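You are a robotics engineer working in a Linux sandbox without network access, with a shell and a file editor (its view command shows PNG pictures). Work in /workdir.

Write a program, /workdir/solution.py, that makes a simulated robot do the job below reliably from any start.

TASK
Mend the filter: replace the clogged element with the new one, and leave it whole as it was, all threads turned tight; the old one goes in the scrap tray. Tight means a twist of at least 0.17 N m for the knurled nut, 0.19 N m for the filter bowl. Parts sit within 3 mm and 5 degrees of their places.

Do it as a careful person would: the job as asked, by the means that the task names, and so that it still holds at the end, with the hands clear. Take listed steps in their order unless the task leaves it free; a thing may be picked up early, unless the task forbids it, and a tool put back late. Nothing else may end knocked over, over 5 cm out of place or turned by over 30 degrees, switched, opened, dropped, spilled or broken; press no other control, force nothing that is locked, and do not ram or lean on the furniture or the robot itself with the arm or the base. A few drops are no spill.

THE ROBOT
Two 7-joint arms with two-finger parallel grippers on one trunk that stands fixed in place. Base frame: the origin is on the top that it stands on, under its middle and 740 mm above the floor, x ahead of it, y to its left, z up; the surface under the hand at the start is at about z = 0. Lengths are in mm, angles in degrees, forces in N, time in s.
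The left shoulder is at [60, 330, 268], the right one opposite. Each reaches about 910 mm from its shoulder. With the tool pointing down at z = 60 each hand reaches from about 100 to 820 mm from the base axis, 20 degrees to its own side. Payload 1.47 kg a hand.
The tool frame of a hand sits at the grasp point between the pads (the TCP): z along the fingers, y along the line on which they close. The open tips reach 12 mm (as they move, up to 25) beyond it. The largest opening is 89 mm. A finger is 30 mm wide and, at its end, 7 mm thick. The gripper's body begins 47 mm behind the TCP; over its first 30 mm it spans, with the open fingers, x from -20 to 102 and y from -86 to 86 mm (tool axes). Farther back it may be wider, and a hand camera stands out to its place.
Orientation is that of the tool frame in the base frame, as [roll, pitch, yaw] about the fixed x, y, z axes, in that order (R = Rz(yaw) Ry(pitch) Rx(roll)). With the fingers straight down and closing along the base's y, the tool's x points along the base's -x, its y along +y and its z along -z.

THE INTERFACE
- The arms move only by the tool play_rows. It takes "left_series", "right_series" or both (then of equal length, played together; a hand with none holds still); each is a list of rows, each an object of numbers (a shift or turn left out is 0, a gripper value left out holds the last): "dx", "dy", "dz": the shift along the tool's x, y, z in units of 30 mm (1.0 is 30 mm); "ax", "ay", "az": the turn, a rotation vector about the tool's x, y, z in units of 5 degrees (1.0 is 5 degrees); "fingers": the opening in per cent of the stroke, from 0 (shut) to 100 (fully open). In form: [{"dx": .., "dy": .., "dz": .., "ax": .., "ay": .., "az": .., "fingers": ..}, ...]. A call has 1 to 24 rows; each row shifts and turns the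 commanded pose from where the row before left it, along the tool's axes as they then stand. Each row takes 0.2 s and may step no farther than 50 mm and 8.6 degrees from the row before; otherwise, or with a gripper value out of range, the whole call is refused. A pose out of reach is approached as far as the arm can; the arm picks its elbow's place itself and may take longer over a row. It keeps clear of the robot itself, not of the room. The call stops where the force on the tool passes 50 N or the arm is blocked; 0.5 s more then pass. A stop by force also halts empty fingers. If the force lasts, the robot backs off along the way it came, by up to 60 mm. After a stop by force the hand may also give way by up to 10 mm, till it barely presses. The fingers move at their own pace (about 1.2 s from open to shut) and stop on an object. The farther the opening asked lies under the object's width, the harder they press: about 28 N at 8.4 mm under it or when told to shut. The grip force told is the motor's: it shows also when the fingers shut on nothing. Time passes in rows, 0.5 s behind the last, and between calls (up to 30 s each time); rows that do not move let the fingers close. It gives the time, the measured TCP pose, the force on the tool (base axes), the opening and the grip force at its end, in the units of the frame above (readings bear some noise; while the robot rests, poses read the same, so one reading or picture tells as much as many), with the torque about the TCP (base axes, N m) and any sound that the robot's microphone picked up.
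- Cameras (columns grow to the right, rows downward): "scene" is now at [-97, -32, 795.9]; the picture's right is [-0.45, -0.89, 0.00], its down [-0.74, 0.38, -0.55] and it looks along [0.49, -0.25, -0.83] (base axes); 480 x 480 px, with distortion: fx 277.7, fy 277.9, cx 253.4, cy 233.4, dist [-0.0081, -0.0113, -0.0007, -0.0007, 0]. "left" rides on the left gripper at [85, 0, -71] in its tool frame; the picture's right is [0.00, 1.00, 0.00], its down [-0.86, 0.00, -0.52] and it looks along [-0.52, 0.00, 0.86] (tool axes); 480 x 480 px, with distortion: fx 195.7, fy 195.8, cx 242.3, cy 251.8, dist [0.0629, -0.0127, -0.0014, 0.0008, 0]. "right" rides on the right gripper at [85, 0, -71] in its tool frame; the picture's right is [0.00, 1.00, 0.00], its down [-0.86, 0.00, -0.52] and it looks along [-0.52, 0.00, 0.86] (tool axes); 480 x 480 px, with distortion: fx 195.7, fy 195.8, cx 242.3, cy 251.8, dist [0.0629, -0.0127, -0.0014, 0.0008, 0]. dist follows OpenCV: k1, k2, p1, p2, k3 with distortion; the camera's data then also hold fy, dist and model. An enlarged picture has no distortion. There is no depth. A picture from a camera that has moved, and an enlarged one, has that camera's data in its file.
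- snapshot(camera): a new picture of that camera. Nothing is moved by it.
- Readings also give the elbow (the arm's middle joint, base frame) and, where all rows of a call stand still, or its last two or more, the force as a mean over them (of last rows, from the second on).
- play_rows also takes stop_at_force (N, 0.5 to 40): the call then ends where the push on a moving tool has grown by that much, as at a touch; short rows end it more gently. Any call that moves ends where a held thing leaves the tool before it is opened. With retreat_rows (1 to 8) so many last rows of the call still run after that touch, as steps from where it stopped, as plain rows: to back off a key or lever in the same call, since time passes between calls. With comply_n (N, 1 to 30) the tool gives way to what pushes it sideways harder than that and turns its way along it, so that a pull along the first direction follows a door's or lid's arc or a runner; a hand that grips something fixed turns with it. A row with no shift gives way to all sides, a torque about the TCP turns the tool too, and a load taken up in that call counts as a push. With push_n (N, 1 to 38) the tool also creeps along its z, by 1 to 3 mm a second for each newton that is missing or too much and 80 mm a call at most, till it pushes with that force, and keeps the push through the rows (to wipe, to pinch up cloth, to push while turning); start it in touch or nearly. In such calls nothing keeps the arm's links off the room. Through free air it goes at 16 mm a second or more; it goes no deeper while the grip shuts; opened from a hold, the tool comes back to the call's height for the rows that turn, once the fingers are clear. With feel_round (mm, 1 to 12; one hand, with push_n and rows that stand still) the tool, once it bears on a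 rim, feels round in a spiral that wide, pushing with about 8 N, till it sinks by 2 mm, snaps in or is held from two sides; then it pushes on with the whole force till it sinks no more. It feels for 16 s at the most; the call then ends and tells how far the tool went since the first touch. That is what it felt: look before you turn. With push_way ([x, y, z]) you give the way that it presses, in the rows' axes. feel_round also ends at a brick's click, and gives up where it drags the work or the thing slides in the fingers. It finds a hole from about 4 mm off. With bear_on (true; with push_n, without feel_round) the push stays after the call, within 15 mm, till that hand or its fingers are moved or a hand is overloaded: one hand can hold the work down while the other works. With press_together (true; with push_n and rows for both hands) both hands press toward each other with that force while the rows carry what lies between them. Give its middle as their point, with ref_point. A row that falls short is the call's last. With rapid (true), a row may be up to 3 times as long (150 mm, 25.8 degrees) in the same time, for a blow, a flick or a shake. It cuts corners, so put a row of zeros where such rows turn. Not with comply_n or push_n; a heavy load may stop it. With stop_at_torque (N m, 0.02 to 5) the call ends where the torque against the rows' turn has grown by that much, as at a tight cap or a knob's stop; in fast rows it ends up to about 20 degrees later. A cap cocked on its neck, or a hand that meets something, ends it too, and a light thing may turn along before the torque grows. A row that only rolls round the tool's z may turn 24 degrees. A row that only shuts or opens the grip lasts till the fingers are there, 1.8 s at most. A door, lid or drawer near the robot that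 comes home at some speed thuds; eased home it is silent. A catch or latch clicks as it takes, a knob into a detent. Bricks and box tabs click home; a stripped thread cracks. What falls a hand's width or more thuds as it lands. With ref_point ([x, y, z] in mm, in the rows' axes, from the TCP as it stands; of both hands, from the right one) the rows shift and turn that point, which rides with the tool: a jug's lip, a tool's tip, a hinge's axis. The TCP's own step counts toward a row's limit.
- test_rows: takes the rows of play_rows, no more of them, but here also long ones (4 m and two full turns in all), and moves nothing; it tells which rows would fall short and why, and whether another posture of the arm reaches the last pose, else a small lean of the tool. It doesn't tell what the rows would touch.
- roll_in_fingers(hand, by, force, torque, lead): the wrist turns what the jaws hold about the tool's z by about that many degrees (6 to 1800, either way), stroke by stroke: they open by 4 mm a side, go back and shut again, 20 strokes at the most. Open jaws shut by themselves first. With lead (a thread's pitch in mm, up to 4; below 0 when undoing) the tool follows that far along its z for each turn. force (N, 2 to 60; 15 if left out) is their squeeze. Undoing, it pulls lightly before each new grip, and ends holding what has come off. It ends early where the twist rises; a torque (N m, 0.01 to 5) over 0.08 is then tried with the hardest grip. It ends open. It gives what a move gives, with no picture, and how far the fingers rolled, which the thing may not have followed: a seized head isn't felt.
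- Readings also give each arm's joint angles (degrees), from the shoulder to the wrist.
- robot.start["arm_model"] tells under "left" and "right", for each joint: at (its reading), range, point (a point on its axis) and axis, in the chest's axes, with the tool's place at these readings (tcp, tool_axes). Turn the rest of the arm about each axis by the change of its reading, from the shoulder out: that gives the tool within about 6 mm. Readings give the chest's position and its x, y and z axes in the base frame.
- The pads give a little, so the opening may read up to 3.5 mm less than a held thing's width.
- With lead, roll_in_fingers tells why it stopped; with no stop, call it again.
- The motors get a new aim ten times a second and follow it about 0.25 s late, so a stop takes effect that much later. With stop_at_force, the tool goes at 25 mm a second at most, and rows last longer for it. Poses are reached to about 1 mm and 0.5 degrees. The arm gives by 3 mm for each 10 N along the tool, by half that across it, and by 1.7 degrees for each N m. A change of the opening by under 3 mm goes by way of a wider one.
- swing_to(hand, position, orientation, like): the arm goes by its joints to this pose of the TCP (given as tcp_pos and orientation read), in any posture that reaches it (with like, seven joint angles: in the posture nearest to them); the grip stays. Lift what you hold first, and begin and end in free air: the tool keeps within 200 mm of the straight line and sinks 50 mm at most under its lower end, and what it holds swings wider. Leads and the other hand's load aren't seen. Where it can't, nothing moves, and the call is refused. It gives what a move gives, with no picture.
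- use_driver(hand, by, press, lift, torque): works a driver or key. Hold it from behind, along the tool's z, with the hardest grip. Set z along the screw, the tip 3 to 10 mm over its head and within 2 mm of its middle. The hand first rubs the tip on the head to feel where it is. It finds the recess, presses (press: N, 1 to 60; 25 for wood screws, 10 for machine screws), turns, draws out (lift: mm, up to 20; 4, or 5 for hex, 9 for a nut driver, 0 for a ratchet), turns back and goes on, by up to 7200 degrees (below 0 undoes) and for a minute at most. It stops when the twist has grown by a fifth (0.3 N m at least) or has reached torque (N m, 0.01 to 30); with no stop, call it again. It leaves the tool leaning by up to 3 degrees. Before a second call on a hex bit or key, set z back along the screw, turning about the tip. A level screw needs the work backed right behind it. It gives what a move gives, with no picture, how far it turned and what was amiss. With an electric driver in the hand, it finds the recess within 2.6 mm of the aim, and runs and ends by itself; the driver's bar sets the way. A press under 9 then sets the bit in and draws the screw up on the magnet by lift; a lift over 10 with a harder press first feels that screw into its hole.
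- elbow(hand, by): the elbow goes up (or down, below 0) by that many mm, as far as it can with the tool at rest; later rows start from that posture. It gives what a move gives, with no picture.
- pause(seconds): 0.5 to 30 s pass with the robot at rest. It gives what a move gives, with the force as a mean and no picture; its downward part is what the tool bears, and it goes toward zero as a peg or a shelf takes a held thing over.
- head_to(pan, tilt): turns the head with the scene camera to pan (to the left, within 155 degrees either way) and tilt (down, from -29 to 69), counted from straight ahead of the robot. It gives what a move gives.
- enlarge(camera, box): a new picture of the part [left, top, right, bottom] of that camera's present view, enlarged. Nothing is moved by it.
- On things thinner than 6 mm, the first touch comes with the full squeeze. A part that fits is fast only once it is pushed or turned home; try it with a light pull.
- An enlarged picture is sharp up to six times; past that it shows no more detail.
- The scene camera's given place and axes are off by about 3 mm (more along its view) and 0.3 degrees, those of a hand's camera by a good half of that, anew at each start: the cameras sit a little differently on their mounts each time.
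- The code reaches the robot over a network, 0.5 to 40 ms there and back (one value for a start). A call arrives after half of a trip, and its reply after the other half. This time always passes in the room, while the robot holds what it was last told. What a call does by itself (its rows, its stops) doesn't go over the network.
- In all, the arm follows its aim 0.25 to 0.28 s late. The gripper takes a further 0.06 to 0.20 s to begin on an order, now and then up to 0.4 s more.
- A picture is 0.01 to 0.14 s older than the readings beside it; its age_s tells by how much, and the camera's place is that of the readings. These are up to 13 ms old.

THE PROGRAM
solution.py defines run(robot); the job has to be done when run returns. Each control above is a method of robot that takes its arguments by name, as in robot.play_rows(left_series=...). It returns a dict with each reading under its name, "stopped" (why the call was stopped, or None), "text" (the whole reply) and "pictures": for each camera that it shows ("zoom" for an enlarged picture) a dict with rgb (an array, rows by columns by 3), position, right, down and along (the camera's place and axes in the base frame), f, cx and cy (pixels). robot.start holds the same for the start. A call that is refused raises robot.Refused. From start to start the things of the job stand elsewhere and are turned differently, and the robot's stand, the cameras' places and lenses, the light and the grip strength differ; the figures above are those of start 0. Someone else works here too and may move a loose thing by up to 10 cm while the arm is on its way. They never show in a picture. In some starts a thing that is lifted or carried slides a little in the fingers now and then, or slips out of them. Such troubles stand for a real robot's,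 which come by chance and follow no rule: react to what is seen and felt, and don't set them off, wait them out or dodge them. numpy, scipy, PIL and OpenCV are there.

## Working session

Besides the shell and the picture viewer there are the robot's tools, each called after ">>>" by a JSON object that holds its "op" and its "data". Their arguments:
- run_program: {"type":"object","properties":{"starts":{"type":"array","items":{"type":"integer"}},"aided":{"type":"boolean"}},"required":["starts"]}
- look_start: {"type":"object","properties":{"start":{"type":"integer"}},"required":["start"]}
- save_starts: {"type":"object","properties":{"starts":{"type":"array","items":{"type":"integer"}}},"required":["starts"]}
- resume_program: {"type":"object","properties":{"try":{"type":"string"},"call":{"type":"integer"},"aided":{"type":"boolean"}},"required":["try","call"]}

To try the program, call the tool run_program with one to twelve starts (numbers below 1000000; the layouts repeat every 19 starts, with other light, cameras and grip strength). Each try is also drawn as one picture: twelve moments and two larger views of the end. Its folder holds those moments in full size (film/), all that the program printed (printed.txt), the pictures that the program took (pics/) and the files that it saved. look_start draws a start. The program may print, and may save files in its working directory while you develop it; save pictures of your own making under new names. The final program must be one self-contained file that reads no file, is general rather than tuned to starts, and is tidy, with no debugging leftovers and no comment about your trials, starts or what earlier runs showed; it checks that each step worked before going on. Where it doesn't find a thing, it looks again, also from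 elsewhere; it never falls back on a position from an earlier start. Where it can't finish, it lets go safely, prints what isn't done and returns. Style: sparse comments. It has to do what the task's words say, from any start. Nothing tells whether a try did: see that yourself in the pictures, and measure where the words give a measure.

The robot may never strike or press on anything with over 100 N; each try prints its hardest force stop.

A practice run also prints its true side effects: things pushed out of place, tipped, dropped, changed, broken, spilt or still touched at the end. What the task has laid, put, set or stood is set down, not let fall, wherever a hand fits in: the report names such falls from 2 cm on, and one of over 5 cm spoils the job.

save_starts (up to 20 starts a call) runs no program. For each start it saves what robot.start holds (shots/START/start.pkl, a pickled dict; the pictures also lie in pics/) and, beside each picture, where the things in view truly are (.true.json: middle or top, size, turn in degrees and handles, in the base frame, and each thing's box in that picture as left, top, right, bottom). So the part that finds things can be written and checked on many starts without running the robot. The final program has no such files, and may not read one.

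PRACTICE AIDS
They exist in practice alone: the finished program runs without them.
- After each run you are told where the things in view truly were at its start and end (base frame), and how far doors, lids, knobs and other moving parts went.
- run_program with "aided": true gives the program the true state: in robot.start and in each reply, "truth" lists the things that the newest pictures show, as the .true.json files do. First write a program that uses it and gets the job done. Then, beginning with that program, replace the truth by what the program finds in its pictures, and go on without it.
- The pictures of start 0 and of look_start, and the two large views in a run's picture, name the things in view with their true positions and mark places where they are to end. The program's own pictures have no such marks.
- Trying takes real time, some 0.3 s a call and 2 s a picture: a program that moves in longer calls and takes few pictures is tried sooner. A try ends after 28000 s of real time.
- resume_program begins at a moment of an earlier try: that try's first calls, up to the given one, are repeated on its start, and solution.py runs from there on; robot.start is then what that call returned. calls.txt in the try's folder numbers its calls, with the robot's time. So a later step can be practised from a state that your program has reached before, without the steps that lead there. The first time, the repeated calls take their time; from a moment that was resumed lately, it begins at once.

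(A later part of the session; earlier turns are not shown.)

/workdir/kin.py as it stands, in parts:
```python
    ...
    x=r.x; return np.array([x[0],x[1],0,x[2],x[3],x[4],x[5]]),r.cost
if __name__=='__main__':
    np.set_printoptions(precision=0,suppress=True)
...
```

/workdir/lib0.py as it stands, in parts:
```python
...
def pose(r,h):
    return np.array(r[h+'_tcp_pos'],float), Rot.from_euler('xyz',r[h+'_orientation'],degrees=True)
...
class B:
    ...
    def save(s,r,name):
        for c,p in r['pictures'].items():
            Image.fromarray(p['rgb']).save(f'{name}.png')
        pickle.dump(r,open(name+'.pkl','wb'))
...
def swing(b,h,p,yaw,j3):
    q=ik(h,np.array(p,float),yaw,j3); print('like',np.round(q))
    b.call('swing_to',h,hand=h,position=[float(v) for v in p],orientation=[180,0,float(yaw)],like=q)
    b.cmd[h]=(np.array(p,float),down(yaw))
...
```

>>> {"op": "run_program", "data": {"starts": [0,2,3,4,5,7,8,9,12,14,15,18], "aided": true}}

```text
start 0: the program ran to its end; ended at 27 s after 19 calls; force stops 0; side effects: none; picture: runs/013_start0/film.png
truly, at the start (base frame, mm): new element middle [438.0, -54.0, 25.0], turned 176.0 degrees; blue end disc middle [335.0, -205.0, 89.0], turned -90.0 degrees; knurled nut middle [335.0, -205.0, 101.0], turned -90.0 degrees; filter bowl middle [335.0, -205.0, 77.0], turned -90.0 degrees; clogged element middle [335.0, -205.0, 59.0], turned -90.0 degrees; scrap tray top [325.0, -395.0, 4.0], turned -90.0 degrees; scrap tray middle [325.0, -395.0, 15.0], turned -90.0 degrees; leaflet middle [596.0, -171.0, 133.0], turned -88.0 degrees; yellow plug middle [367.0, 199.0, 6.0], turned -180.0 degrees
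truly, at the end (base frame, mm): new element middle [438.0, -54.0, 25.0], turned 176.0 degrees; blue end disc middle [335.0, -205.0, 89.0], turned -90.0 degrees; knurled nut middle [335.0, -205.0, 101.0], turned -90.0 degrees; filter bowl middle [335.0, -205.0, 77.0], turned -90.0 degrees; clogged element middle [335.0, -205.0, 59.0], turned -90.0 degrees; scrap tray top [325.0, -395.0, 4.0], turned -90.0 degrees; leaflet middle [596.0, -171.0, 133.0], turned -88.0 degrees; yellow plug middle [367.0, 199.0, 6.0], turned -180.0 degrees; purple plug middle [296.0, 251.0, 7.0], turned -180.0 degrees; green plug middle [227.0, 221.0, 6.0], turned 180.0 degrees; scrap tray middle [325.0, -395.0, 15.0], turned -90.0 degrees; blue plug middle [331.0, 299.0, 7.0], turned -180.0 degrees; red plug middle [262.0, 281.0, 6.0], turned 180.0 degrees; wiring chart middle [624.0, 465.0, 133.0], turned -90.0 degrees
468 0

start 2: the program ran to its end; ended at 23 s after 19 calls; force stops 0; side effects: none; picture: runs/013_start2/film.png
truly, at the start (base frame, mm): new element middle [88.0, -164.0, 25.0], turned 98.0 degrees; blue end disc middle [285.0, -155.0, 89.0], turned -90.0 degrees; knurled nut middle [285.0, -155.0, 101.0], turned -90.0 degrees; filter bowl middle [285.0, -155.0, 77.0], turned -90.0 degrees; clogged element middle [285.0, -155.0, 59.0], turned -90.0 degrees; scrap tray top [275.0, -345.0, 4.0], turned -90.0 degrees; leaflet middle [506.0, -111.0, 133.0], turned -97.0 degrees; scrap tray middle [275.0, -345.0, 15.0], turned -90.0 degrees
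truly, at the end (base frame, mm): new element middle [88.0, -164.0, 25.0], turned 98.0 degrees; blue end disc middle [285.0, -155.0, 89.0], turned -90.0 degrees; knurled nut middle [285.0, -155.0, 101.0], turned -90.0 degrees; filter bowl middle [285.0, -155.0, 77.0], turned -90.0 degrees; clogged element middle [285.0, -155.0, 59.0], turned -90.0 degrees; scrap tray top [275.0, -345.0, 4.0], turned -90.0 degrees; scrap tray middle [275.0, -345.0, 15.0], turned -90.0 degrees; green plug middle [177.0, 271.0, 6.0], turned 180.0 degrees; leaflet middle [506.0, -111.0, 133.0], turned -97.0 degrees; wiring chart middle [574.0, 515.0, 133.0], turned -90.0 degrees; yellow plug middle [317.0, 249.0, 6.0], turned -180.0 degrees; blue plug middle [281.0, 349.0, 7.0], turned -180.0 degrees
168 0

start 3: the program ran to its end; ended at 26 s after 19 calls; force stops 0; side effects: none; picture: runs/013_start3/film.png
truly, at the start (base frame, mm): new element middle [192.0, -163.0, 25.0], turned 160.0 degrees; blue end disc middle [335.0, -205.0, 89.0], turned -90.0 degrees; knurled nut middle [335.0, -205.0, 101.0], turned -90.0 degrees; filter bowl middle [335.0, -205.0, 77.0], turned -90.0 degrees; clogged element middle [335.0, -205.0, 59.0], turned -90.0 degrees; scrap tray top [325.0, -395.0, 4.0], turned -90.0 degrees; leaflet middle [571.0, -177.0, 133.0], turned -82.0 degrees; scrap tray middle [325.0, -395.0, 15.0], turned -90.0 degrees; yellow plug middle [367.0, 199.0, 6.0], turned -180.0 degrees
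truly, at the end (base frame, mm): new element middle [192.0, -163.0, 25.0], turned 160.0 degrees; blue end disc middle [335.0, -205.0, 89.0], turned -90.0 degrees; knurled nut middle [335.0, -205.0, 101.0], turned -90.0 degrees; filter bowl middle [335.0, -205.0, 77.0], turned -90.0 degrees; clogged element middle [335.0, -205.0, 59.0], turned -90.0 degrees; scrap tray top [325.0, -395.0, 4.0], turned -90.0 degrees; scrap tray middle [325.0, -395.0, 15.0], turned -90.0 degrees; leaflet middle [571.0, -177.0, 133.0], turned -82.0 degrees; green plug middle [227.0, 221.0, 6.0], turned 180.0 degrees; yellow plug middle [367.0, 199.0, 6.0], turned -180.0 degrees; blue plug middle [331.0, 299.0, 7.0], turned -180.0 degrees; wiring chart middle [624.0, 465.0, 133.0], turned -90.0 degrees; purple plug middle [296.0, 251.0, 7.0], turned -180.0 degrees; red plug middle [262.0, 281.0, 6.0], turned 180.0 degrees
213 0

start 4: the program ran to its end; ended at 24 s after 19 calls; force stops 0; side effects: none; picture: runs/013_start4/film.png
truly, at the start (base frame, mm): new element middle [264.0, -64.0, 25.0], turned -146.0 degrees; blue end disc middle [335.0, -205.0, 89.0], turned -90.0 degrees; knurled nut middle [335.0, -205.0, 101.0], turned -90.0 degrees; filter bowl middle [335.0, -205.0, 77.0], turned -90.0 degrees; clogged element middle [335.0, -205.0, 59.0], turned -90.0 degrees; scrap tray top [325.0, -395.0, 4.0], turned -90.0 degrees; scrap tray middle [325.0, -395.0, 15.0], turned -90.0 degrees; leaflet middle [511.0, -258.0, 133.0], turned -88.0 degrees
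truly, at the end (base frame, mm): new element middle [264.0, -64.0, 25.0], turned -146.0 degrees; blue end disc middle [335.0, -205.0, 89.0], turned -90.0 degrees; knurled nut middle [335.0, -205.0, 101.0], turned -90.0 degrees; filter bowl middle [335.0, -205.0, 77.0], turned -90.0 degrees; clogged element middle [335.0, -205.0, 59.0], turned -90.0 degrees; scrap tray top [325.0, -395.0, 4.0], turned -90.0 degrees; leaflet middle [511.0, -258.0, 133.0], turned -88.0 degrees; yellow plug middle [367.0, 199.0, 6.0], turned -180.0 degrees; green plug middle [227.0, 221.0, 6.0], turned 180.0 degrees; purple plug middle [296.0, 251.0, 7.0], turned -180.0 degrees; scrap tray middle [325.0, -395.0, 15.0], turned -90.0 degrees; red plug middle [262.0, 281.0, 6.0], turned 180.0 degrees; blue plug middle [331.0, 299.0, 7.0], turned -180.0 degrees; wiring chart middle [624.0, 465.0, 133.0], turned -90.0 degrees
335 0

start 5: the program ran to its end; ended at 23 s after 19 calls; force stops 0; side effects: none; picture: runs/013_start5/film.png
truly, at the start (base frame, mm): new element middle [192.0, -104.0, 25.0], turned -103.0 degrees; blue end disc middle [285.0, -155.0, 89.0], turned -90.0 degrees; knurled nut middle [285.0, -155.0, 101.0], turned -90.0 degrees; filter bowl middle [285.0, -155.0, 77.0], turned -90.0 degrees; clogged element middle [285.0, -155.0, 59.0], turned -90.0 degrees; scrap tray top [275.0, -345.0, 4.0], turned -90.0 degrees; leaflet middle [516.0, -230.0, 133.0], turned -102.0 degrees; scrap tray middle [275.0, -345.0, 15.0], turned -90.0 degrees; yellow plug middle [317.0, 249.0, 6.0], turned -180.0 degrees
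truly, at the end (base frame, mm): new element middle [192.0, -104.0, 25.0], turned -103.0 degrees; blue end disc middle [285.0, -155.0, 89.0], turned -90.0 degrees; knurled nut middle [285.0, -155.0, 101.0], turned -90.0 degrees; filter bowl middle [285.0, -155.0, 77.0], turned -90.0 degrees; clogged element middle [285.0, -155.0, 59.0], turned -90.0 degrees; scrap tray top [275.0, -345.0, 4.0], turned -90.0 degrees; scrap tray middle [275.0, -345.0, 15.0], turned -90.0 degrees; leaflet middle [516.0, -230.0, 133.0], turned -102.0 degrees; green plug middle [177.0, 271.0, 6.0], turned 180.0 degrees; yellow plug middle [317.0, 249.0, 6.0], turned -180.0 degrees; wiring chart middle [574.0, 515.0, 133.0], turned -90.0 degrees; blue plug middle [281.0, 349.0, 7.0], turned -180.0 degrees
262 0

start 7: the program ran to its end; ended at 25 s after 19 calls; force stops 0; side effects: none; picture: runs/013_start7/film.png
truly, at the start (base frame, mm): new element middle [343.0, -74.0, 25.0], turned -64.0 degrees; blue end disc middle [285.0, -155.0, 89.0], turned -90.0 degrees; knurled nut middle [285.0, -155.0, 101.0], turned -90.0 degrees; filter bowl middle [285.0, -155.0, 77.0], turned -90.0 degrees; clogged element middle [285.0, -155.0, 59.0], turned -90.0 degrees; scrap tray top [275.0, -345.0, 4.0], turned -90.0 degrees; scrap tray middle [275.0, -345.0, 15.0], turned -90.0 degrees; leaflet middle [532.0, -282.0, 133.0], turned -96.0 degrees
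truly, at the end (base frame, mm): new element middle [343.0, -74.0, 25.0], turned -64.0 degrees; blue end disc middle [285.0, -155.0, 89.0], turned -90.0 degrees; knurled nut middle [285.0, -155.0, 101.0], turned -90.0 degrees; filter bowl middle [285.0, -155.0, 77.0], turned -90.0 degrees; clogged element middle [285.0, -155.0, 59.0], turned -90.0 degrees; scrap tray top [275.0, -345.0, 4.0], turned -90.0 degrees; leaflet middle [532.0, -282.0, 133.0], turned -96.0 degrees; scrap tray middle [275.0, -345.0, 15.0], turned -90.0 degrees; yellow plug middle [317.0, 249.0, 6.0], turned -180.0 degrees; wiring chart middle [574.0, 515.0, 133.0], turned -90.0 degrees; green plug middle [177.0, 271.0, 6.0], turned 180.0 degrees; purple plug middle [246.0, 301.0, 7.0], turned -180.0 degrees; blue plug middle [281.0, 349.0, 7.0], turned -180.0 degrees
382 0

start 8: the program ran to its end; ended at 24 s after 19 calls; force stops 0; side effects: none; picture: runs/013_start8/film.png
truly, at the start (base frame, mm): new element middle [376.0, -77.0, 25.0], turned 7.0 degrees; blue end disc middle [335.0, -155.0, 89.0], turned -90.0 degrees; knurled nut middle [335.0, -155.0, 101.0], turned -90.0 degrees; filter bowl middle [335.0, -155.0, 77.0], turned -90.0 degrees; clogged element middle [335.0, -155.0, 59.0], turned -90.0 degrees; scrap tray top [325.0, -345.0, 4.0], turned -90.0 degrees; leaflet middle [577.0, -97.0, 133.0], turned -89.0 degrees; scrap tray middle [325.0, -345.0, 15.0], turned -90.0 degrees; yellow plug middle [367.0, 249.0, 6.0], turned -180.0 degrees
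truly, at the end (base frame, mm): new element middle [376.0, -77.0, 25.0], turned 7.0 degrees; blue end disc middle [335.0, -155.0, 89.0], turned -90.0 degrees; knurled nut middle [335.0, -155.0, 101.0], turned -90.0 degrees; filter bowl middle [335.0, -155.0, 77.0], turned -90.0 degrees; clogged element middle [335.0, -155.0, 59.0], turned -90.0 degrees; scrap tray top [325.0, -345.0, 4.0], turned -90.0 degrees; leaflet middle [577.0, -97.0, 133.0], turned -89.0 degrees; scrap tray middle [325.0, -345.0, 15.0], turned -90.0 degrees; yellow plug middle [367.0, 249.0, 6.0], turned -180.0 degrees; blue plug middle [331.0, 349.0, 7.0], turned -180.0 degrees; green plug middle [227.0, 271.0, 6.0], turned 180.0 degrees; purple plug middle [296.0, 301.0, 7.0], turned -180.0 degrees; red plug middle [262.0, 331.0, 6.0], turned 180.0 degrees
405 0

start 9: the program ran to its end; ended at 23 s after 20 calls; force stops 0; side effects: none; picture: runs/013_start9/film.png
truly, at the start (base frame, mm): new element middle [188.0, -321.0, 25.0], turned -176.0 degrees; blue end disc middle [335.0, -205.0, 89.0], turned -90.0 degrees; knurled nut middle [335.0, -205.0, 101.0], turned -90.0 degrees; filter bowl middle [335.0, -205.0, 77.0], turned -90.0 degrees; clogged element middle [335.0, -205.0, 59.0], turned -90.0 degrees; scrap tray top [325.0, -395.0, 4.0], turned -90.0 degrees; scrap tray middle [325.0, -395.0, 15.0], turned -90.0 degrees; leaflet middle [586.0, -303.0, 133.0], turned -86.0 degrees
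truly, at the end (base frame, mm): new element middle [188.0, -321.0, 25.0], turned -176.0 degrees; blue end disc middle [335.0, -205.0, 89.0], turned -90.0 degrees; knurled nut middle [335.0, -205.0, 101.0], turned -90.0 degrees; filter bowl middle [335.0, -205.0, 77.0], turned -90.0 degrees; clogged element middle [335.0, -205.0, 59.0], turned -90.0 degrees; scrap tray top [325.0, -395.0, 4.0], turned -90.0 degrees; scrap tray middle [325.0, -395.0, 15.0], turned -90.0 degrees; leaflet middle [586.0, -303.0, 133.0], turned -86.0 degrees; blue plug middle [331.0, 299.0, 7.0], turned -180.0 degrees; wiring chart middle [624.0, 465.0, 133.0], turned -90.0 degrees; yellow plug middle [367.0, 199.0, 6.0], turned -180.0 degrees; purple plug middle [296.0, 251.0, 7.0], turned -180.0 degrees; red plug middle [262.0, 281.0, 6.0], turned 180.0 degrees
128 10

start 12: the program ran to its end; ended at 26 s after 19 calls; force stops 0; side effects: none; picture: runs/013_start12/film.png
truly, at the start (base frame, mm): new element middle [311.0, -62.0, 25.0], turned 92.0 degrees; blue end disc middle [335.0, -305.0, 89.0], turned -90.0 degrees; knurled nut middle [335.0, -305.0, 101.0], turned -90.0 degrees; filter bowl middle [335.0, -305.0, 77.0], turned -90.0 degrees; clogged element middle [335.0, -305.0, 59.0], turned -90.0 degrees; scrap tray top [325.0, -495.0, 4.0], turned -90.0 degrees; leaflet middle [555.0, -328.0, 133.0], turned -77.0 degrees; scrap tray middle [325.0, -495.0, 15.0], turned -90.0 degrees; yellow plug middle [367.0, 99.0, 6.0], turned -180.0 degrees; purple plug middle [296.0, 151.0, 7.0], turned -180.0 degrees; green plug middle [227.0, 121.0, 6.0], turned 180.0 degrees; blue plug middle [331.0, 199.0, 7.0], turned -180.0 degrees; red plug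 middle [262.0, 181.0, 6.0], turned 180.0 degrees
truly, at the end (base frame, mm): new element middle [311.0, -62.0, 25.0], turned 92.0 degrees; blue end disc middle [335.0, -305.0, 89.0], turned -90.0 degrees; knurled nut middle [335.0, -305.0, 101.0], turned -90.0 degrees; filter bowl middle [335.0, -305.0, 77.0], turned -90.0 degrees; clogged element middle [335.0, -305.0, 59.0], turned -90.0 degrees; scrap tray top [325.0, -495.0, 4.0], turned -90.0 degrees; yellow plug middle [367.0, 99.0, 6.0], turned -180.0 degrees; green plug middle [227.0, 121.0, 6.0], turned 180.0 degrees; purple plug middle [296.0, 151.0, 7.0], turned -180.0 degrees; red plug middle [262.0, 181.0, 6.0], turned 180.0 degrees; blue plug middle [331.0, 199.0, 7.0], turned -180.0 degrees; leaflet middle [555.0, -328.0, 133.0], turned -77.0 degrees; wiring chart middle [624.0, 365.0, 133.0], turned -90.0 degrees
367 0

start 14: the program ran to its end; ended at 23 s after 19 calls; force stops 0; side effects: none; picture: runs/013_start14/film.png
truly, at the start (base frame, mm): new element middle [360.0, -105.0, 25.0], turned 48.0 degrees; blue end disc middle [335.0, -205.0, 89.0], turned -90.0 degrees; knurled nut middle [335.0, -205.0, 101.0], turned -90.0 degrees; filter bowl middle [335.0, -205.0, 77.0], turned -90.0 degrees; clogged element middle [335.0, -205.0, 59.0], turned -90.0 degrees; scrap tray top [325.0, -395.0, 4.0], turned -90.0 degrees; scrap tray middle [325.0, -395.0, 15.0], turned -90.0 degrees; leaflet middle [551.0, -261.0, 133.0], turned -92.0 degrees; yellow plug middle [367.0, 199.0, 6.0], turned -180.0 degrees
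truly, at the end (base frame, mm): new element middle [360.0, -105.0, 25.0], turned 48.0 degrees; blue end disc middle [335.0, -205.0, 89.0], turned -90.0 degrees; knurled nut middle [335.0, -205.0, 101.0], turned -90.0 degrees; filter bowl middle [335.0, -205.0, 77.0], turned -90.0 degrees; clogged element middle [335.0, -205.0, 59.0], turned -90.0 degrees; scrap tray top [325.0, -395.0, 4.0], turned -90.0 degrees; leaflet middle [551.0, -261.0, 133.0], turned -92.0 degrees; scrap tray middle [325.0, -395.0, 15.0], turned -90.0 degrees; yellow plug middle [367.0, 199.0, 6.0], turned -180.0 degrees; green plug middle [227.0, 221.0, 6.0], turned 180.0 degrees; purple plug middle [296.0, 251.0, 7.0], turned -180.0 degrees; blue plug middle [331.0, 299.0, 7.0], turned -180.0 degrees; wiring chart middle [624.0, 465.0, 133.0], turned -90.0 degrees; red plug middle [262.0, 281.0, 6.0], turned 180.0 degrees
375 0

start 15: the program ran to its end; ended at 23 s after 19 calls; force stops 0; side effects: none; picture: runs/013_start15/film.png
truly, at the start (base frame, mm): new element middle [222.0, -243.0, 25.0], turned 54.0 degrees; blue end disc middle [285.0, -155.0, 89.0], turned -90.0 degrees; knurled nut middle [285.0, -155.0, 101.0], turned -90.0 degrees; filter bowl middle [285.0, -155.0, 77.0], turned -90.0 degrees; clogged element middle [285.0, -155.0, 59.0], turned -90.0 degrees; scrap tray top [275.0, -345.0, 4.0], turned -90.0 degrees; leaflet middle [491.0, -113.0, 133.0], turned -99.0 degrees; scrap tray middle [275.0, -345.0, 15.0], turned -90.0 degrees
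truly, at the end (base frame, mm): new element middle [222.0, -243.0, 25.0], turned 54.0 degrees; blue end disc middle [285.0, -155.0, 89.0], turned -90.0 degrees; knurled nut middle [285.0, -155.0, 101.0], turned -90.0 degrees; filter bowl middle [285.0, -155.0, 77.0], turned -90.0 degrees; clogged element middle [285.0, -155.0, 59.0], turned -90.0 degrees; scrap tray top [275.0, -345.0, 4.0], turned -90.0 degrees; scrap tray middle [275.0, -345.0, 15.0], turned -90.0 degrees; leaflet middle [491.0, -113.0, 133.0], turned -99.0 degrees; wiring chart middle [574.0, 515.0, 133.0], turned -90.0 degrees; yellow plug middle [317.0, 249.0, 6.0], turned -180.0 degrees; blue plug middle [281.0, 349.0, 7.0], turned -180.0 degrees; purple plug middle [246.0, 301.0, 7.0], turned -180.0 degrees
184 0

start 18: the program ran to its end; ended at 25 s after 21 calls; force stops 0; side effects: none; picture: runs/013_start18/film.png
truly, at the start (base frame, mm): new element middle [107.0, -35.0, 25.0], turned 30.0 degrees; blue end disc middle [235.0, -155.0, 89.0], turned -90.0 degrees; knurled nut middle [235.0, -155.0, 101.0], turned -90.0 degrees; filter bowl middle [235.0, -155.0, 77.0], turned -90.0 degrees; clogged element middle [235.0, -155.0, 59.0], turned -90.0 degrees; scrap tray top [225.0, -345.0, 4.0], turned -90.0 degrees; leaflet middle [453.0, -253.0, 133.0], turned -79.0 degrees; scrap tray middle [225.0, -345.0, 15.0], turned -90.0 degrees
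truly, at the end (base frame, mm): new element middle [107.0, -35.0, 25.0], turned 30.0 degrees; blue end disc middle [235.0, -155.0, 89.0], turned -90.0 degrees; knurled nut middle [235.0, -155.0, 101.0], turned -90.0 degrees; filter bowl middle [235.0, -155.0, 77.0], turned -90.0 degrees; clogged element middle [235.0, -155.0, 59.0], turned -90.0 degrees; scrap tray top [225.0, -345.0, 4.0], turned -90.0 degrees; green plug middle [127.0, 271.0, 6.0], turned 180.0 degrees; yellow plug middle [267.0, 249.0, 6.0], turned -180.0 degrees; scrap tray middle [225.0, -345.0, 15.0], turned -90.0 degrees; purple plug middle [196.0, 301.0, 7.0], turned -180.0 degrees; wiring chart middle [524.0, 515.0, 133.0], turned -90.0 degrees; red plug middle [162.0, 331.0, 6.0], turned 180.0 degrees; leaflet middle [453.0, -253.0, 133.0], turned -79.0 degrees
299 20
```

```bash
cd /workdir; cat > pm.py <<'E'
import sys,pickle,glob
from PIL import Image, ImageDraw
out=sys.argv[1]; cols=int(sys.argv[2]); S=int(sys.argv[3]); fs=sys.argv[4:]
rows=(len(fs)+cols-1)//cols
W=Image.new('RGB',(S*cols,S*rows))
for i,f in enumerate(fs):
    if f.endswith('pkl'):
        r=pickle.load(open(f,'rb')); im=Image.fromarray(list(r['pictures'].values())[0]['rgb'])
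    else: im=Image.open(f).convert('RGB')
    im=im.resize((S,S),Image.LANCZOS)
    ImageDraw.Draw(im).text((3,3),f[-32:],fill=(255,255,0))
    W.paste(im,(S*(i%cols),S*(i//cols)))
W.save(out)
E
python3 pm.py pics/m.png 4 480 runs/012_start1/s1.pkl runs/012_start11/s1.pkl runs/013_start{0,7,9,12,15,18}/s1.pkl runs/013_start{0,7,9,18}/s2.pkl
```

```text
(no output)
```

View /workdir/pics/m.png

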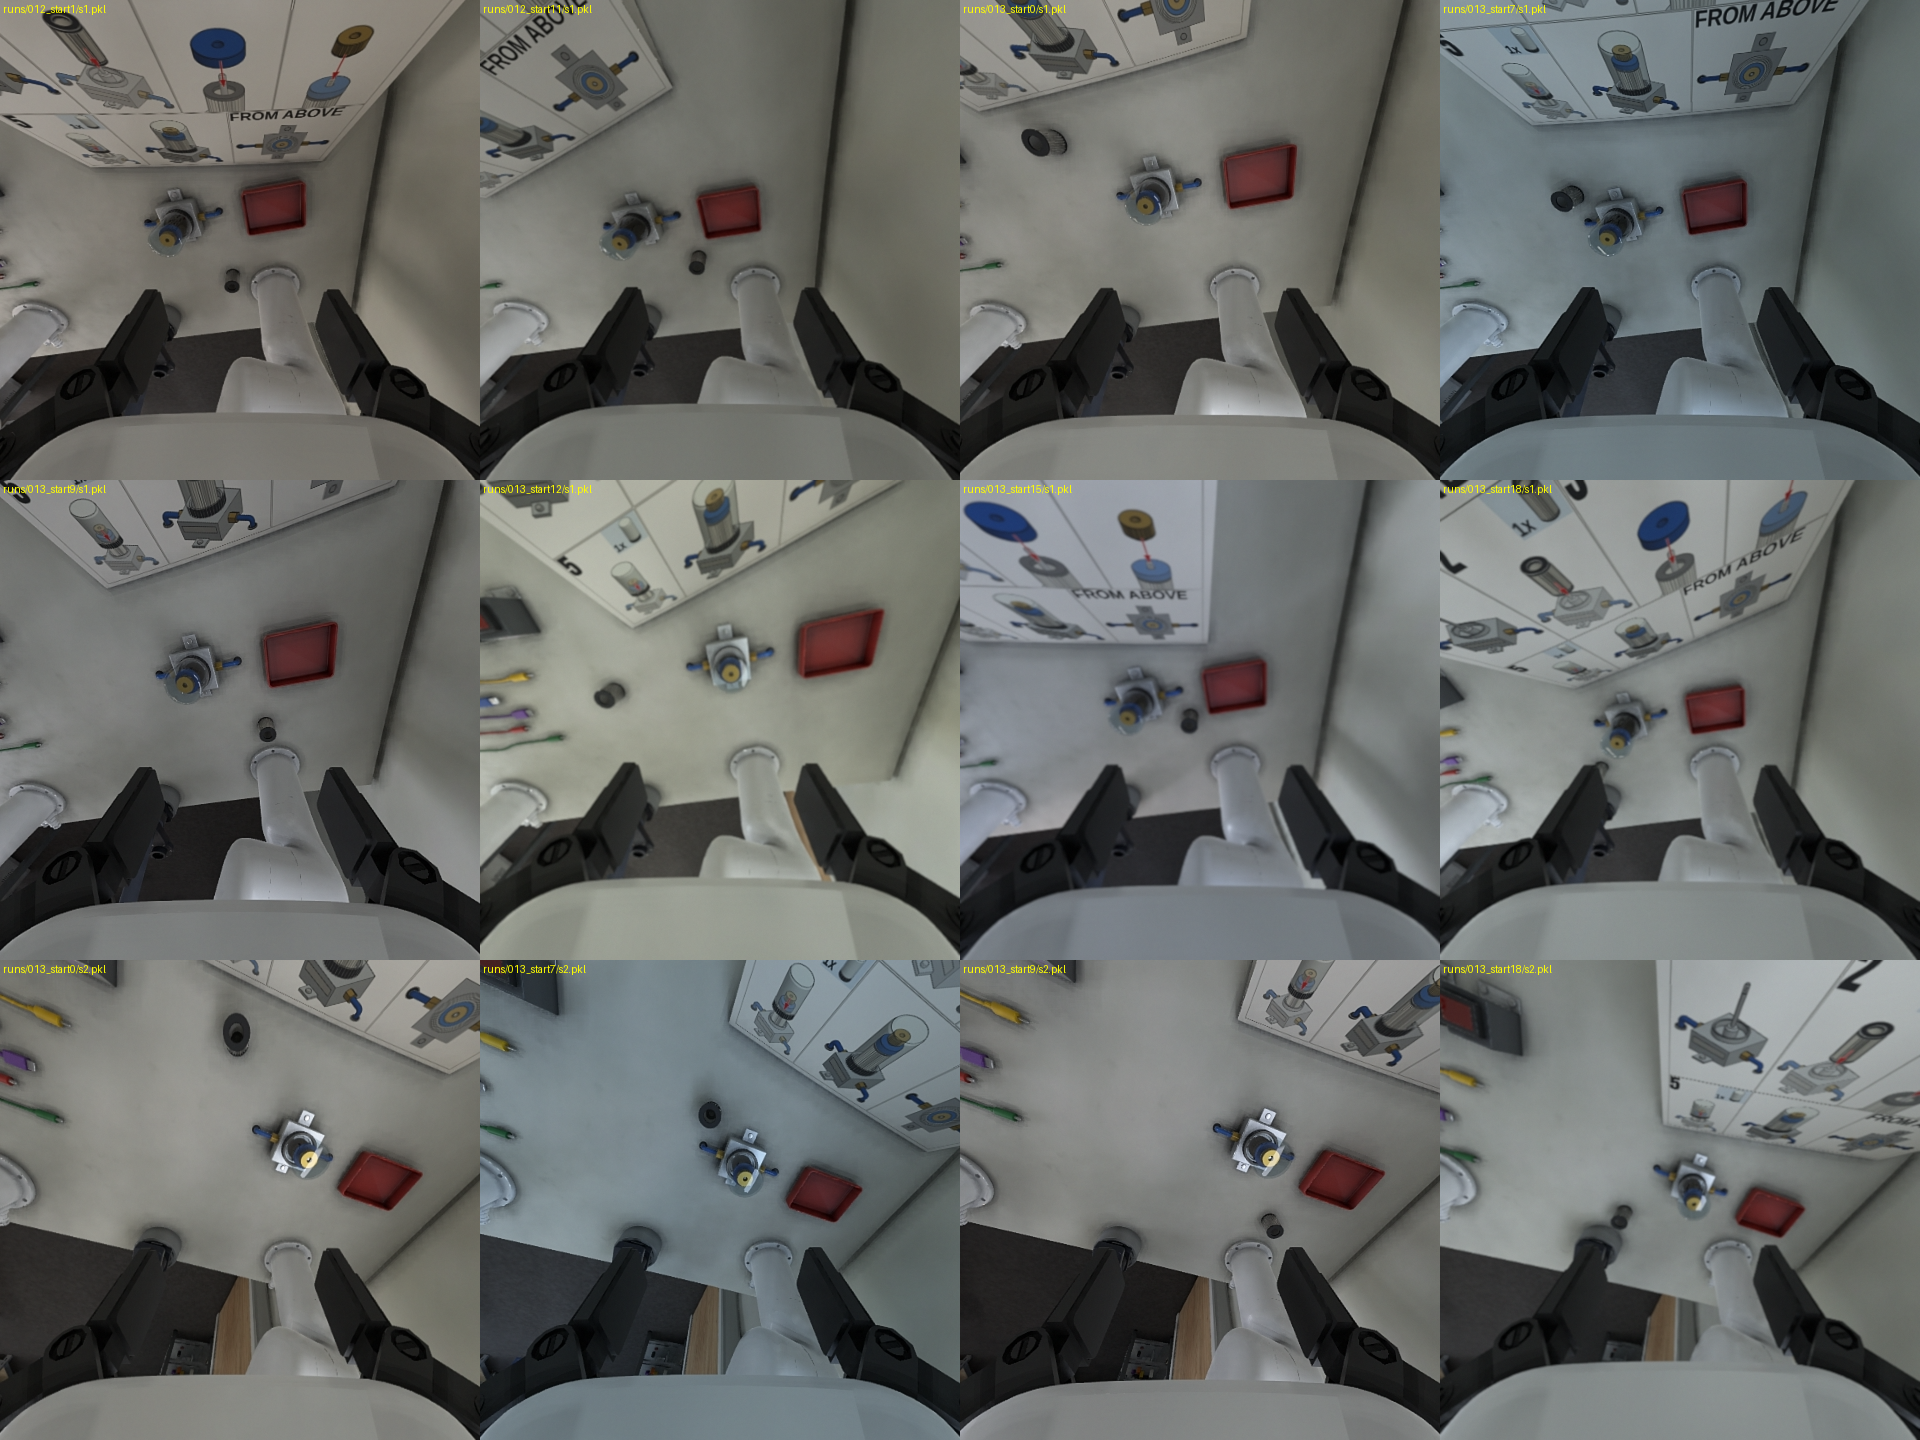

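```bash
cd /workdir; mkdir -p src; cat > src/a_vision.py <<'E'
"""Replace the element of the vacuum filter, with the right arm and its camera."""
from collections import namedtuple

import cv2
import numpy as np
from scipy import ndimage
from scipy.optimize import least_squares
from scipy.spatial.transform import Rotation

UP = np.array([0.0, 0.0, 1.0])

# seat: height of the part's foot in the whole filter; bite: how far the finger tips reach below its top.
Kind = namedtuple("Kind", "name radius height hole colour seat bite")
BOWL = Kind("filter bowl", 28.0, 86.0, 0.0, "dark", 34.0, 40.0)
NUT = Kind("knurled nut", 12.4, 15.0, 4.0, "brass", 93.0, 12.5)
DISC = Kind("blue end disc", 18.5, 9.0, 4.0, "blue", 84.0, 7.5)
OLD = Kind("clogged element", 18.0, 50.0, 10.0, "dark", 34.0, 24.0)
NEW = OLD._replace(name="new element")
COLLAR_RADIUS, COLLAR_HEIGHT = 29.0, 12.0

Pose = namedtuple("Pose", "foot axis")


def unit(v):
    return v / np.linalg.norm(v, axis=-1, keepdims=True)


def heading(degrees):
    return np.array([np.cos(np.radians(degrees)), np.sin(np.radians(degrees)), 0.0])


def at(xy, z):
    return np.array([xy[0], xy[1], z], float)


def sample(image, uv):
    flat = np.nan_to_num(uv, nan=-9.0).reshape(-1, 2)
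    return ndimage.map_coordinates(image, flat.T[::-1], order=1).reshape(uv.shape[:-1])


class View:
    """A picture with its camera, and the colour and edge maps that the finders use."""

    def __init__(self, picture, white=None, mount=np.zeros(6)):
        self.picture = picture
        self.focal = np.array([picture["f"], picture.get("fy", picture["f"])])
        self.centre = np.array([picture["cx"], picture["cy"]])
        self.dist = np.asarray(picture.get("dist", np.zeros(5)), float)
        self.remount(mount)
        rgb = cv2.GaussianBlur(picture["rgb"].astype(np.float32), (0, 0), 0.8) + 4
        self.white = np.median(rgb[:280].reshape(-1, 3), axis=0) if white is None else white
        rgb = (rgb / self.white).astype(np.float32)
        rgb /= np.percentile(rgb[:300].mean(2), 60)
        self.light = rgb.mean(2)
        red, green, blue = np.log(rgb).transpose(2, 0, 1)
        self.tint = np.maximum(abs(red - green), abs(blue - green))

        def ramp(value, low, high):
            return np.clip((value - low) / (high - low), 0, 1)

        self.colour = {
            "blue": ramp(blue - red, 0.25, 0.6) * ramp(green - red, 0.0, 0.15),
            "brass": ramp(green - blue, 0.15, 0.4) * ramp(red - green, -0.1, 0.0) * ramp(red - green, 0.7, 0.5),
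            "red": ramp(red - green, 0.45, 0.7),
            "dark": ramp(self.light, 0.72, 0.52) * ramp(self.tint, 0.45, 0.3),
        }
        soft = cv2.GaussianBlur(np.sqrt(rgb), (0, 0), 0.7)
        gx, gy = (cv2.Sobel(soft, cv2.CV_32F, i, 1 - i) / 8 for i in (1, 0))
        self.xx, self.xy, self.yy = (gx * gx).mean(2), (gx * gy).mean(2), (gy * gy).mean(2)
        self.slope = np.sqrt(self.xx + self.yy)
        self.grain = max(float(np.percentile(self.slope, 35)), 0.001)
        total = self.xx + self.yy + (2.5 * self.grain + 0.002) ** 2
        self.cos2, self.sin2 = (self.xx - self.yy) / total, 2 * self.xy / total

    def remount(self, mount):
        axes = np.array([self.picture[k] for k in ("right", "down", "along")], float)
        self.eye = np.asarray(self.picture["position"], float) + mount[:3] @ axes
        self.axes = Rotation.from_rotvec(mount[3:], degrees=True).as_matrix() @ axes

    def project(self, points):
        local = (points - self.eye) @ self.axes.T
        depth = np.where(local[..., 2] > 10, local[..., 2], np.nan)
        x, y = local[..., 0] / depth, local[..., 1] / depth
        k1, k2, p1, p2, k3 = self.dist
        r2 = x * x + y * y
        gain = 1 + r2 * (k1 + r2 * (k2 + r2 * k3))
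        if self.dist.any():
            gain = np.where(r2 < 3.5, gain, np.nan)
        return self.centre + self.focal * np.stack([x * gain + 2 * p1 * x * y + p2 * (r2 + 2 * x * x),
                                                    y * gain + p1 * (r2 + 2 * y * y) + 2 * p2 * x * y], -1)

    def sees(self, points):
        uv = np.nan_to_num(self.project(points), nan=-9.0)
        return (uv > 2).all(-1) & (uv < np.array(self.light.shape[::-1]) - 3).all(-1)

    def read(self, image, points):
        return sample(image, self.project(points))

    def scale(self, point):
        """Pixels for each mm at that point."""
        return self.focal[0] / max((point - self.eye) @ self.axes[2], 10)

    def contour(self, points, tangents):
        uv = self.project(points)
        along = unit(self.project(points + 0.1 * tangents) - uv + 1e-9)
        return uv, along[:, ::-1] * [1, -1]

    def agreement(self, uv, normals):
        """How well the picture's edges run along a contour, from -1 to 1 for each point."""
        nx, ny = np.nan_to_num(normals.T)
        return sample(self.cos2, uv) * (nx * nx - ny * ny) + sample(self.sin2, uv) * 2 * nx * ny

    def nearest_edges(self, uv, normals, reach):
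        steps = np.arange(-reach, reach + 0.01, 0.25)
        line = uv[:, None] + steps[:, None] * normals[:, None]
        nx, ny = np.nan_to_num(normals.T)[:, :, None]
        across = np.sqrt(abs(sample(self.xx, line) * nx * nx + 2 * sample(self.xy, line) * nx * ny
                             + sample(self.yy, line) * ny * ny))
        best = np.argmax(across * (1 - 0.3 * (steps / reach) ** 2), axis=1)
        rows = np.arange(len(uv))
        found = line[rows, best]
        weight = np.clip(self.agreement(found, normals), 0, 1) ** 2
        weight[(best == 0) | (best == len(steps) - 1) | np.isnan(found).any(1)] = 0
        return np.nan_to_num(found), weight


def sideways(pose, eye):
    """Unit vectors across the axis: toward the eye, and to its side."""
    to_eye = eye - pose.foot
    toward = unit(to_eye - (to_eye @ pose.axis) * pose.axis + 1e-6)
    return toward, np.cross(pose.axis, toward)


def outline(kind, pose, eye):
    """Points and tangents of the part's edges that face the eye; their number doesn't vary."""
    toward, side = sideways(pose, eye)
    level = (eye - pose.foot) @ pose.axis
    distance = (eye - pose.foot) @ toward
    graze = np.arccos(np.clip(kind.radius / max(distance, 1e-6), 0, 0.98))
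    near, far = (kind.height, 0.0) if level > kind.height / 2 else (0.0, kind.height)
    points, tangents = [], []

    def arc(radius, height, half, count):
        a = ((np.arange(count) + 0.5) / count * 2 - 1)[:, None] * half
        points.append(pose.foot + height * pose.axis + radius * (np.cos(a) * toward + np.sin(a) * side))
        tangents.append(np.cos(a) * side - np.sin(a) * toward)

    if kind is BOWL:
        arc(COLLAR_RADIUS, 0.0, np.pi if near == 0 else graze, 24)
        arc(COLLAR_RADIUS, COLLAR_HEIGHT, np.pi, 40)
        arc(kind.radius, kind.height, np.pi, 24)
    else:
        arc(kind.radius, near, np.pi, 48)
        arc(kind.radius, far, graze, 14)
        arc(kind.hole, near, np.pi, 20)
    count = int(np.clip(kind.height / 5, 2, 10))
    heights = ((np.arange(count) + 0.5) / count * kind.height)[:, None]
    for a in (-graze, graze):
        points.append(pose.foot + heights * pose.axis + kind.radius * (np.cos(a) * toward + np.sin(a) * side))
        tangents.append(np.tile(pose.axis, (count, 1)))
    return np.vstack(points), np.vstack(tangents)


def hidden_by(kind, pose, eye, points):
    way = points[:, None] + np.arange(1, 40, 2)[:, None] * unit(eye - points)[:, None] - pose.foot
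    level = way @ pose.axis
    off = np.linalg.norm(way - level[..., None] * pose.axis, axis=-1)
    return ((level > 0) & (level < kind.height) & (off < kind.radius + 0.5)).any(1)


def stack_outline(xy, eye):
    """The edges of the nut and the disc in their seats, and which of them show."""
    nut = Pose(at(xy, NUT.seat), UP)
    a = outline(NUT, nut, eye)
    b = outline(DISC, Pose(at(xy, DISC.seat), UP), eye)
    return np.vstack([a[0], b[0]]), np.vstack([a[1], b[1]]), np.r_[
        np.ones(len(a[0]), bool), ~hidden_by(NUT, nut, eye, b[0])]


def fit_edges(views, model, start, spread, reaches=(1.6, 0.9, 0.6)):
    """Fit model(values, view) -> (points, tangents, shown) to the edges within reaches (mm) of it."""
    start = np.asarray(start, float)
    values = start
    for reach in reaches:
        matches = []
        for view in views:
            points, tangents, shown = model(values, view)
            uv, normals = view.contour(points, tangents)
            scale = view.scale(points.mean(0))
            found, weight = view.nearest_edges(uv, normals, max(reach * scale, 1.5))
            matches.append((found, np.nan_to_num(normals), np.sqrt(weight) * shown / max(0.15 * scale, 0.5)))

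        def misfit(v):
            parts = [np.nan_to_num(((view.project(model(v, view)[0]) - found) * normals).sum(1)) * weight
                     for view, (found, normals, weight) in zip(views, matches)]
            return np.concatenate(parts + [(v - start) / spread])

        values = least_squares(misfit, values, loss="cauchy", x_scale=spread, max_nfev=15).x
    return values


def best_shift(view, points, tangents, ways, span, step):
    """The shift along two ways that lays a contour best on the picture's edges, and its score."""
    uv, normals = view.contour(points, tangents)
    ticks = np.arange(-span, span + 0.01, step)
    shifts = np.stack(np.meshgrid(ticks, ticks), -1).reshape(-1, 2) @ ways
    middle = points.mean(0)
    moved = view.project(middle + shifts) - view.project(middle)
    scores = view.agreement(uv + moved[:, None], normals).mean(1)
    return shifts[np.argmax(scores)], scores.max()


def edge_score(view, points, tangents):
    return float(view.agreement(*view.contour(points, tangents)).mean())
E
cat > t1.py <<'E'
import sys,pickle,glob,re
exec(open('src/a_vision.py').read())
from PIL import Image
def load(f):
    r=pickle.load(open(f,'rb')); return list(r['pictures'].values())[0],{t['name']:t for t in r.get('truth',[]) if 'centre' in t}
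def draw(v,pts,k=1,im=None,col=(255,0,0)):
    im=cv2.resize(v.picture['rgb'],None,fx=k,fy=k,interpolation=cv2.INTER_CUBIC) if im is None else im
    for u in v.project(pts):
        if np.isfinite(u).all(): cv2.circle(im,tuple(np.round((u+.5)*k*4-2).astype(int).tolist()),4,col,-1,cv2.LINE_AA,2)
    return im
def sheet(ims,cols,name='pics/m.png'):
    while len(ims)%cols: ims.append(ims[0]*0)
    Image.fromarray(np.vstack([np.hstack(ims[i:i+cols]) for i in range(0,len(ims),cols)])).save(name)
if __name__=='__main__':
  np.set_printoptions(precision=2,suppress=True)
  XY=np.eye(3)[:2]; ims=[]
  for d in sorted(glob.glob('runs/01[23]_*')):
    p,T=load(d+'/s1.pkl'); w=View(p).white
    F=np.array(T['knurled nut']['centre'][:2])
    vs=[View(load(f'{d}/f{i}.pkl')[0],w) for i in range(3)]
    es=[]
    for v in vs:
        P,Tn,s=stack_outline(F,v.eye); sh,sc=best_shift(v,P[s],Tn[s],XY,8,0.5)
        e=fit_edges([v],lambda x,v:stack_outline(x,v.eye),F+sh[:2],np.array([3,3]))
        P,Tn,s=stack_outline(e,v.eye); es.append((e,edge_score(v,P[s],Tn[s])))
    # planar solve
    A=np.vstack([np.c_[np.eye(2),np.array([unit(v.axes[0,:2]),unit(v.axes[1,:2])]).T] for v in vs])
    x=np.linalg.lstsq(A,np.concatenate([e[0] for e in es]),rcond=None)[0]
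    def model(x,v):
        v.remount(x[2:]); return stack_outline(x[:2],v.eye)
    m0=np.r_[x[:2],-x[2],-x[3]*.855,x[3]*.52,0,0,0]
    m=fit_edges(vs,model,m0,np.array([3,3,2,2,2,.2,.2,.2]))
    print(d[-8:],x[:2]-F,x[2:],np.array([e[1] for e in es]),m[:2]-F,m[2:])
    if len(ims)<3: v=vs[1]; P,Tn,s=model(m,v); ims.append(draw(v,P[s]))
  for f,k,xy in(('runs/009_start0/nut_left.pkl',NUT,[240,-151]),('runs/009_start0/disc_left.pkl',DISC,[229,-61]),('runs/008_start0/bowl_left.pkl',BOWL,[300,-80])):
    v=View(load(f)[0]); P,Tn=outline(k,Pose(at(xy,0),UP),v.eye); sh,sc=best_shift(v,P,Tn,XY,8,0.5)
    e=fit_edges([v],lambda x,v:(*outline(k,Pose(at(x,0),UP),v.eye),1),xy+sh[:2],np.array([3,3]))
    P,Tn=outline(k,Pose(at(e,0),UP),v.eye); print(k.name,e,edge_score(v,P,Tn),v.grain); ims.append(draw(v,P))
  sheet(ims,3)
E
time python3 t1.py
```

```text
2_start1 [ 0.32 -0.22] [-0.38  1.99] [0.82 0.68 0.73] [ 0.18 -0.17] [ 0.66 -2.99 -3.43  0.45  0.11  0.12]
_start11 [ 0.47 -0.35] [-0.9   1.29] [0.75 0.52 0.56] [ 0.47 -0.07] [ 2.26 -3.92 -5.05  1.05  0.49  0.06]
_start16 [ 0.58 -0.2 ] [-1.04  0.1 ] [0.85 0.8  0.81] [ 0.61 -0.22] [ 2.35 -0.57 -0.49  0.17  0.46  0.05]
3_start0 [0.18 0.26] [-1.56  1.19] [0.88 0.78 0.81] [0.16 0.27] [ 1.63 -1.06 -1.04  0.02  0.02  0.01]
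_start12 [ 0.53 -1.05] [-1.17 -2.11] [0.7  0.62 0.56] [ 0.38 -0.66] [ 1.96 -0.3  -4.23  0.73  0.29  0.1 ]
_start14 [ 0.38 -0.2 ] [ 0.27 -1.59] [0.82 0.77 0.72] [ 0.32 -0.12] [-0.22 -1.42 -1.08  1.    0.03  0.01]
_start15 [-0.5  -0.62] [ 1.02 -1.33] [0.81 0.66 0.7 ] [-0.63 -0.37] [-1.53 -3.13 -2.3   1.49 -0.14 -0.11]
_start18 [0.14 0.15] [-1.5  -0.68] [0.75 0.52 0.59] [-0.17  0.32] [ 4.19  0.36 -3.77  0.09  0.92  0.03]
3_start2 [ 0.   -0.71] [-1.47 -1.69] [0.79 0.7  0.81] [ 0.08 -0.48] [ 1.01 -1.76  2.83  1.16 -0.1  -0.08]
3_start3 [ 0.41 -0.9 ] [-0.98 -1.05] [0.85 0.7  0.71] [ 0.32 -0.81] [ 1.94 -1.7  -2.03  0.92  0.34  0.08]
3_start4 [0.33 0.37] [-0.81 -1.65] [0.67 0.64 0.58] [0.08 0.65] [ 0.58  1.38 -3.7   0.02 -0.04 -1.27]
3_start5 [-0.15  0.39] [-1.61 -0.79] [0.85 0.73 0.74] [-0.3   0.45] [ 4.11 -0.19 -1.69  0.32  0.87  0.03]
3_start7 [-0.28  0.49] [-0.41  0.19] [0.86 0.8  0.79] [-0.17  0.49] [ 1.67 -2.33 -1.13  0.72  0.43  0.06]
3_start8 [-0.07 -0.65] [ 1.93 -2.12] [0.84 0.74 0.83] [-0.01 -0.66] [-0.71 -0.28 -0.06  0.73  0.43  0.08]
3_start9 [ 0.14 -0.01] [-1.16 -0.19] [0.85 0.78 0.85] [0.24 0.07] [1.84 0.11 1.41 0.03 0.25 0.08]
knurled nut [ 239.15 -148.92] 0.8735020472288922 0.001
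blue end disc [227.74 -59.79] 0.9321124383740892 0.001
filter bowl [294.73 -80.11] 0.5249797105125146 0.001
real	0m25.262s
user	0m24.758s
sys	0m0.488s
```

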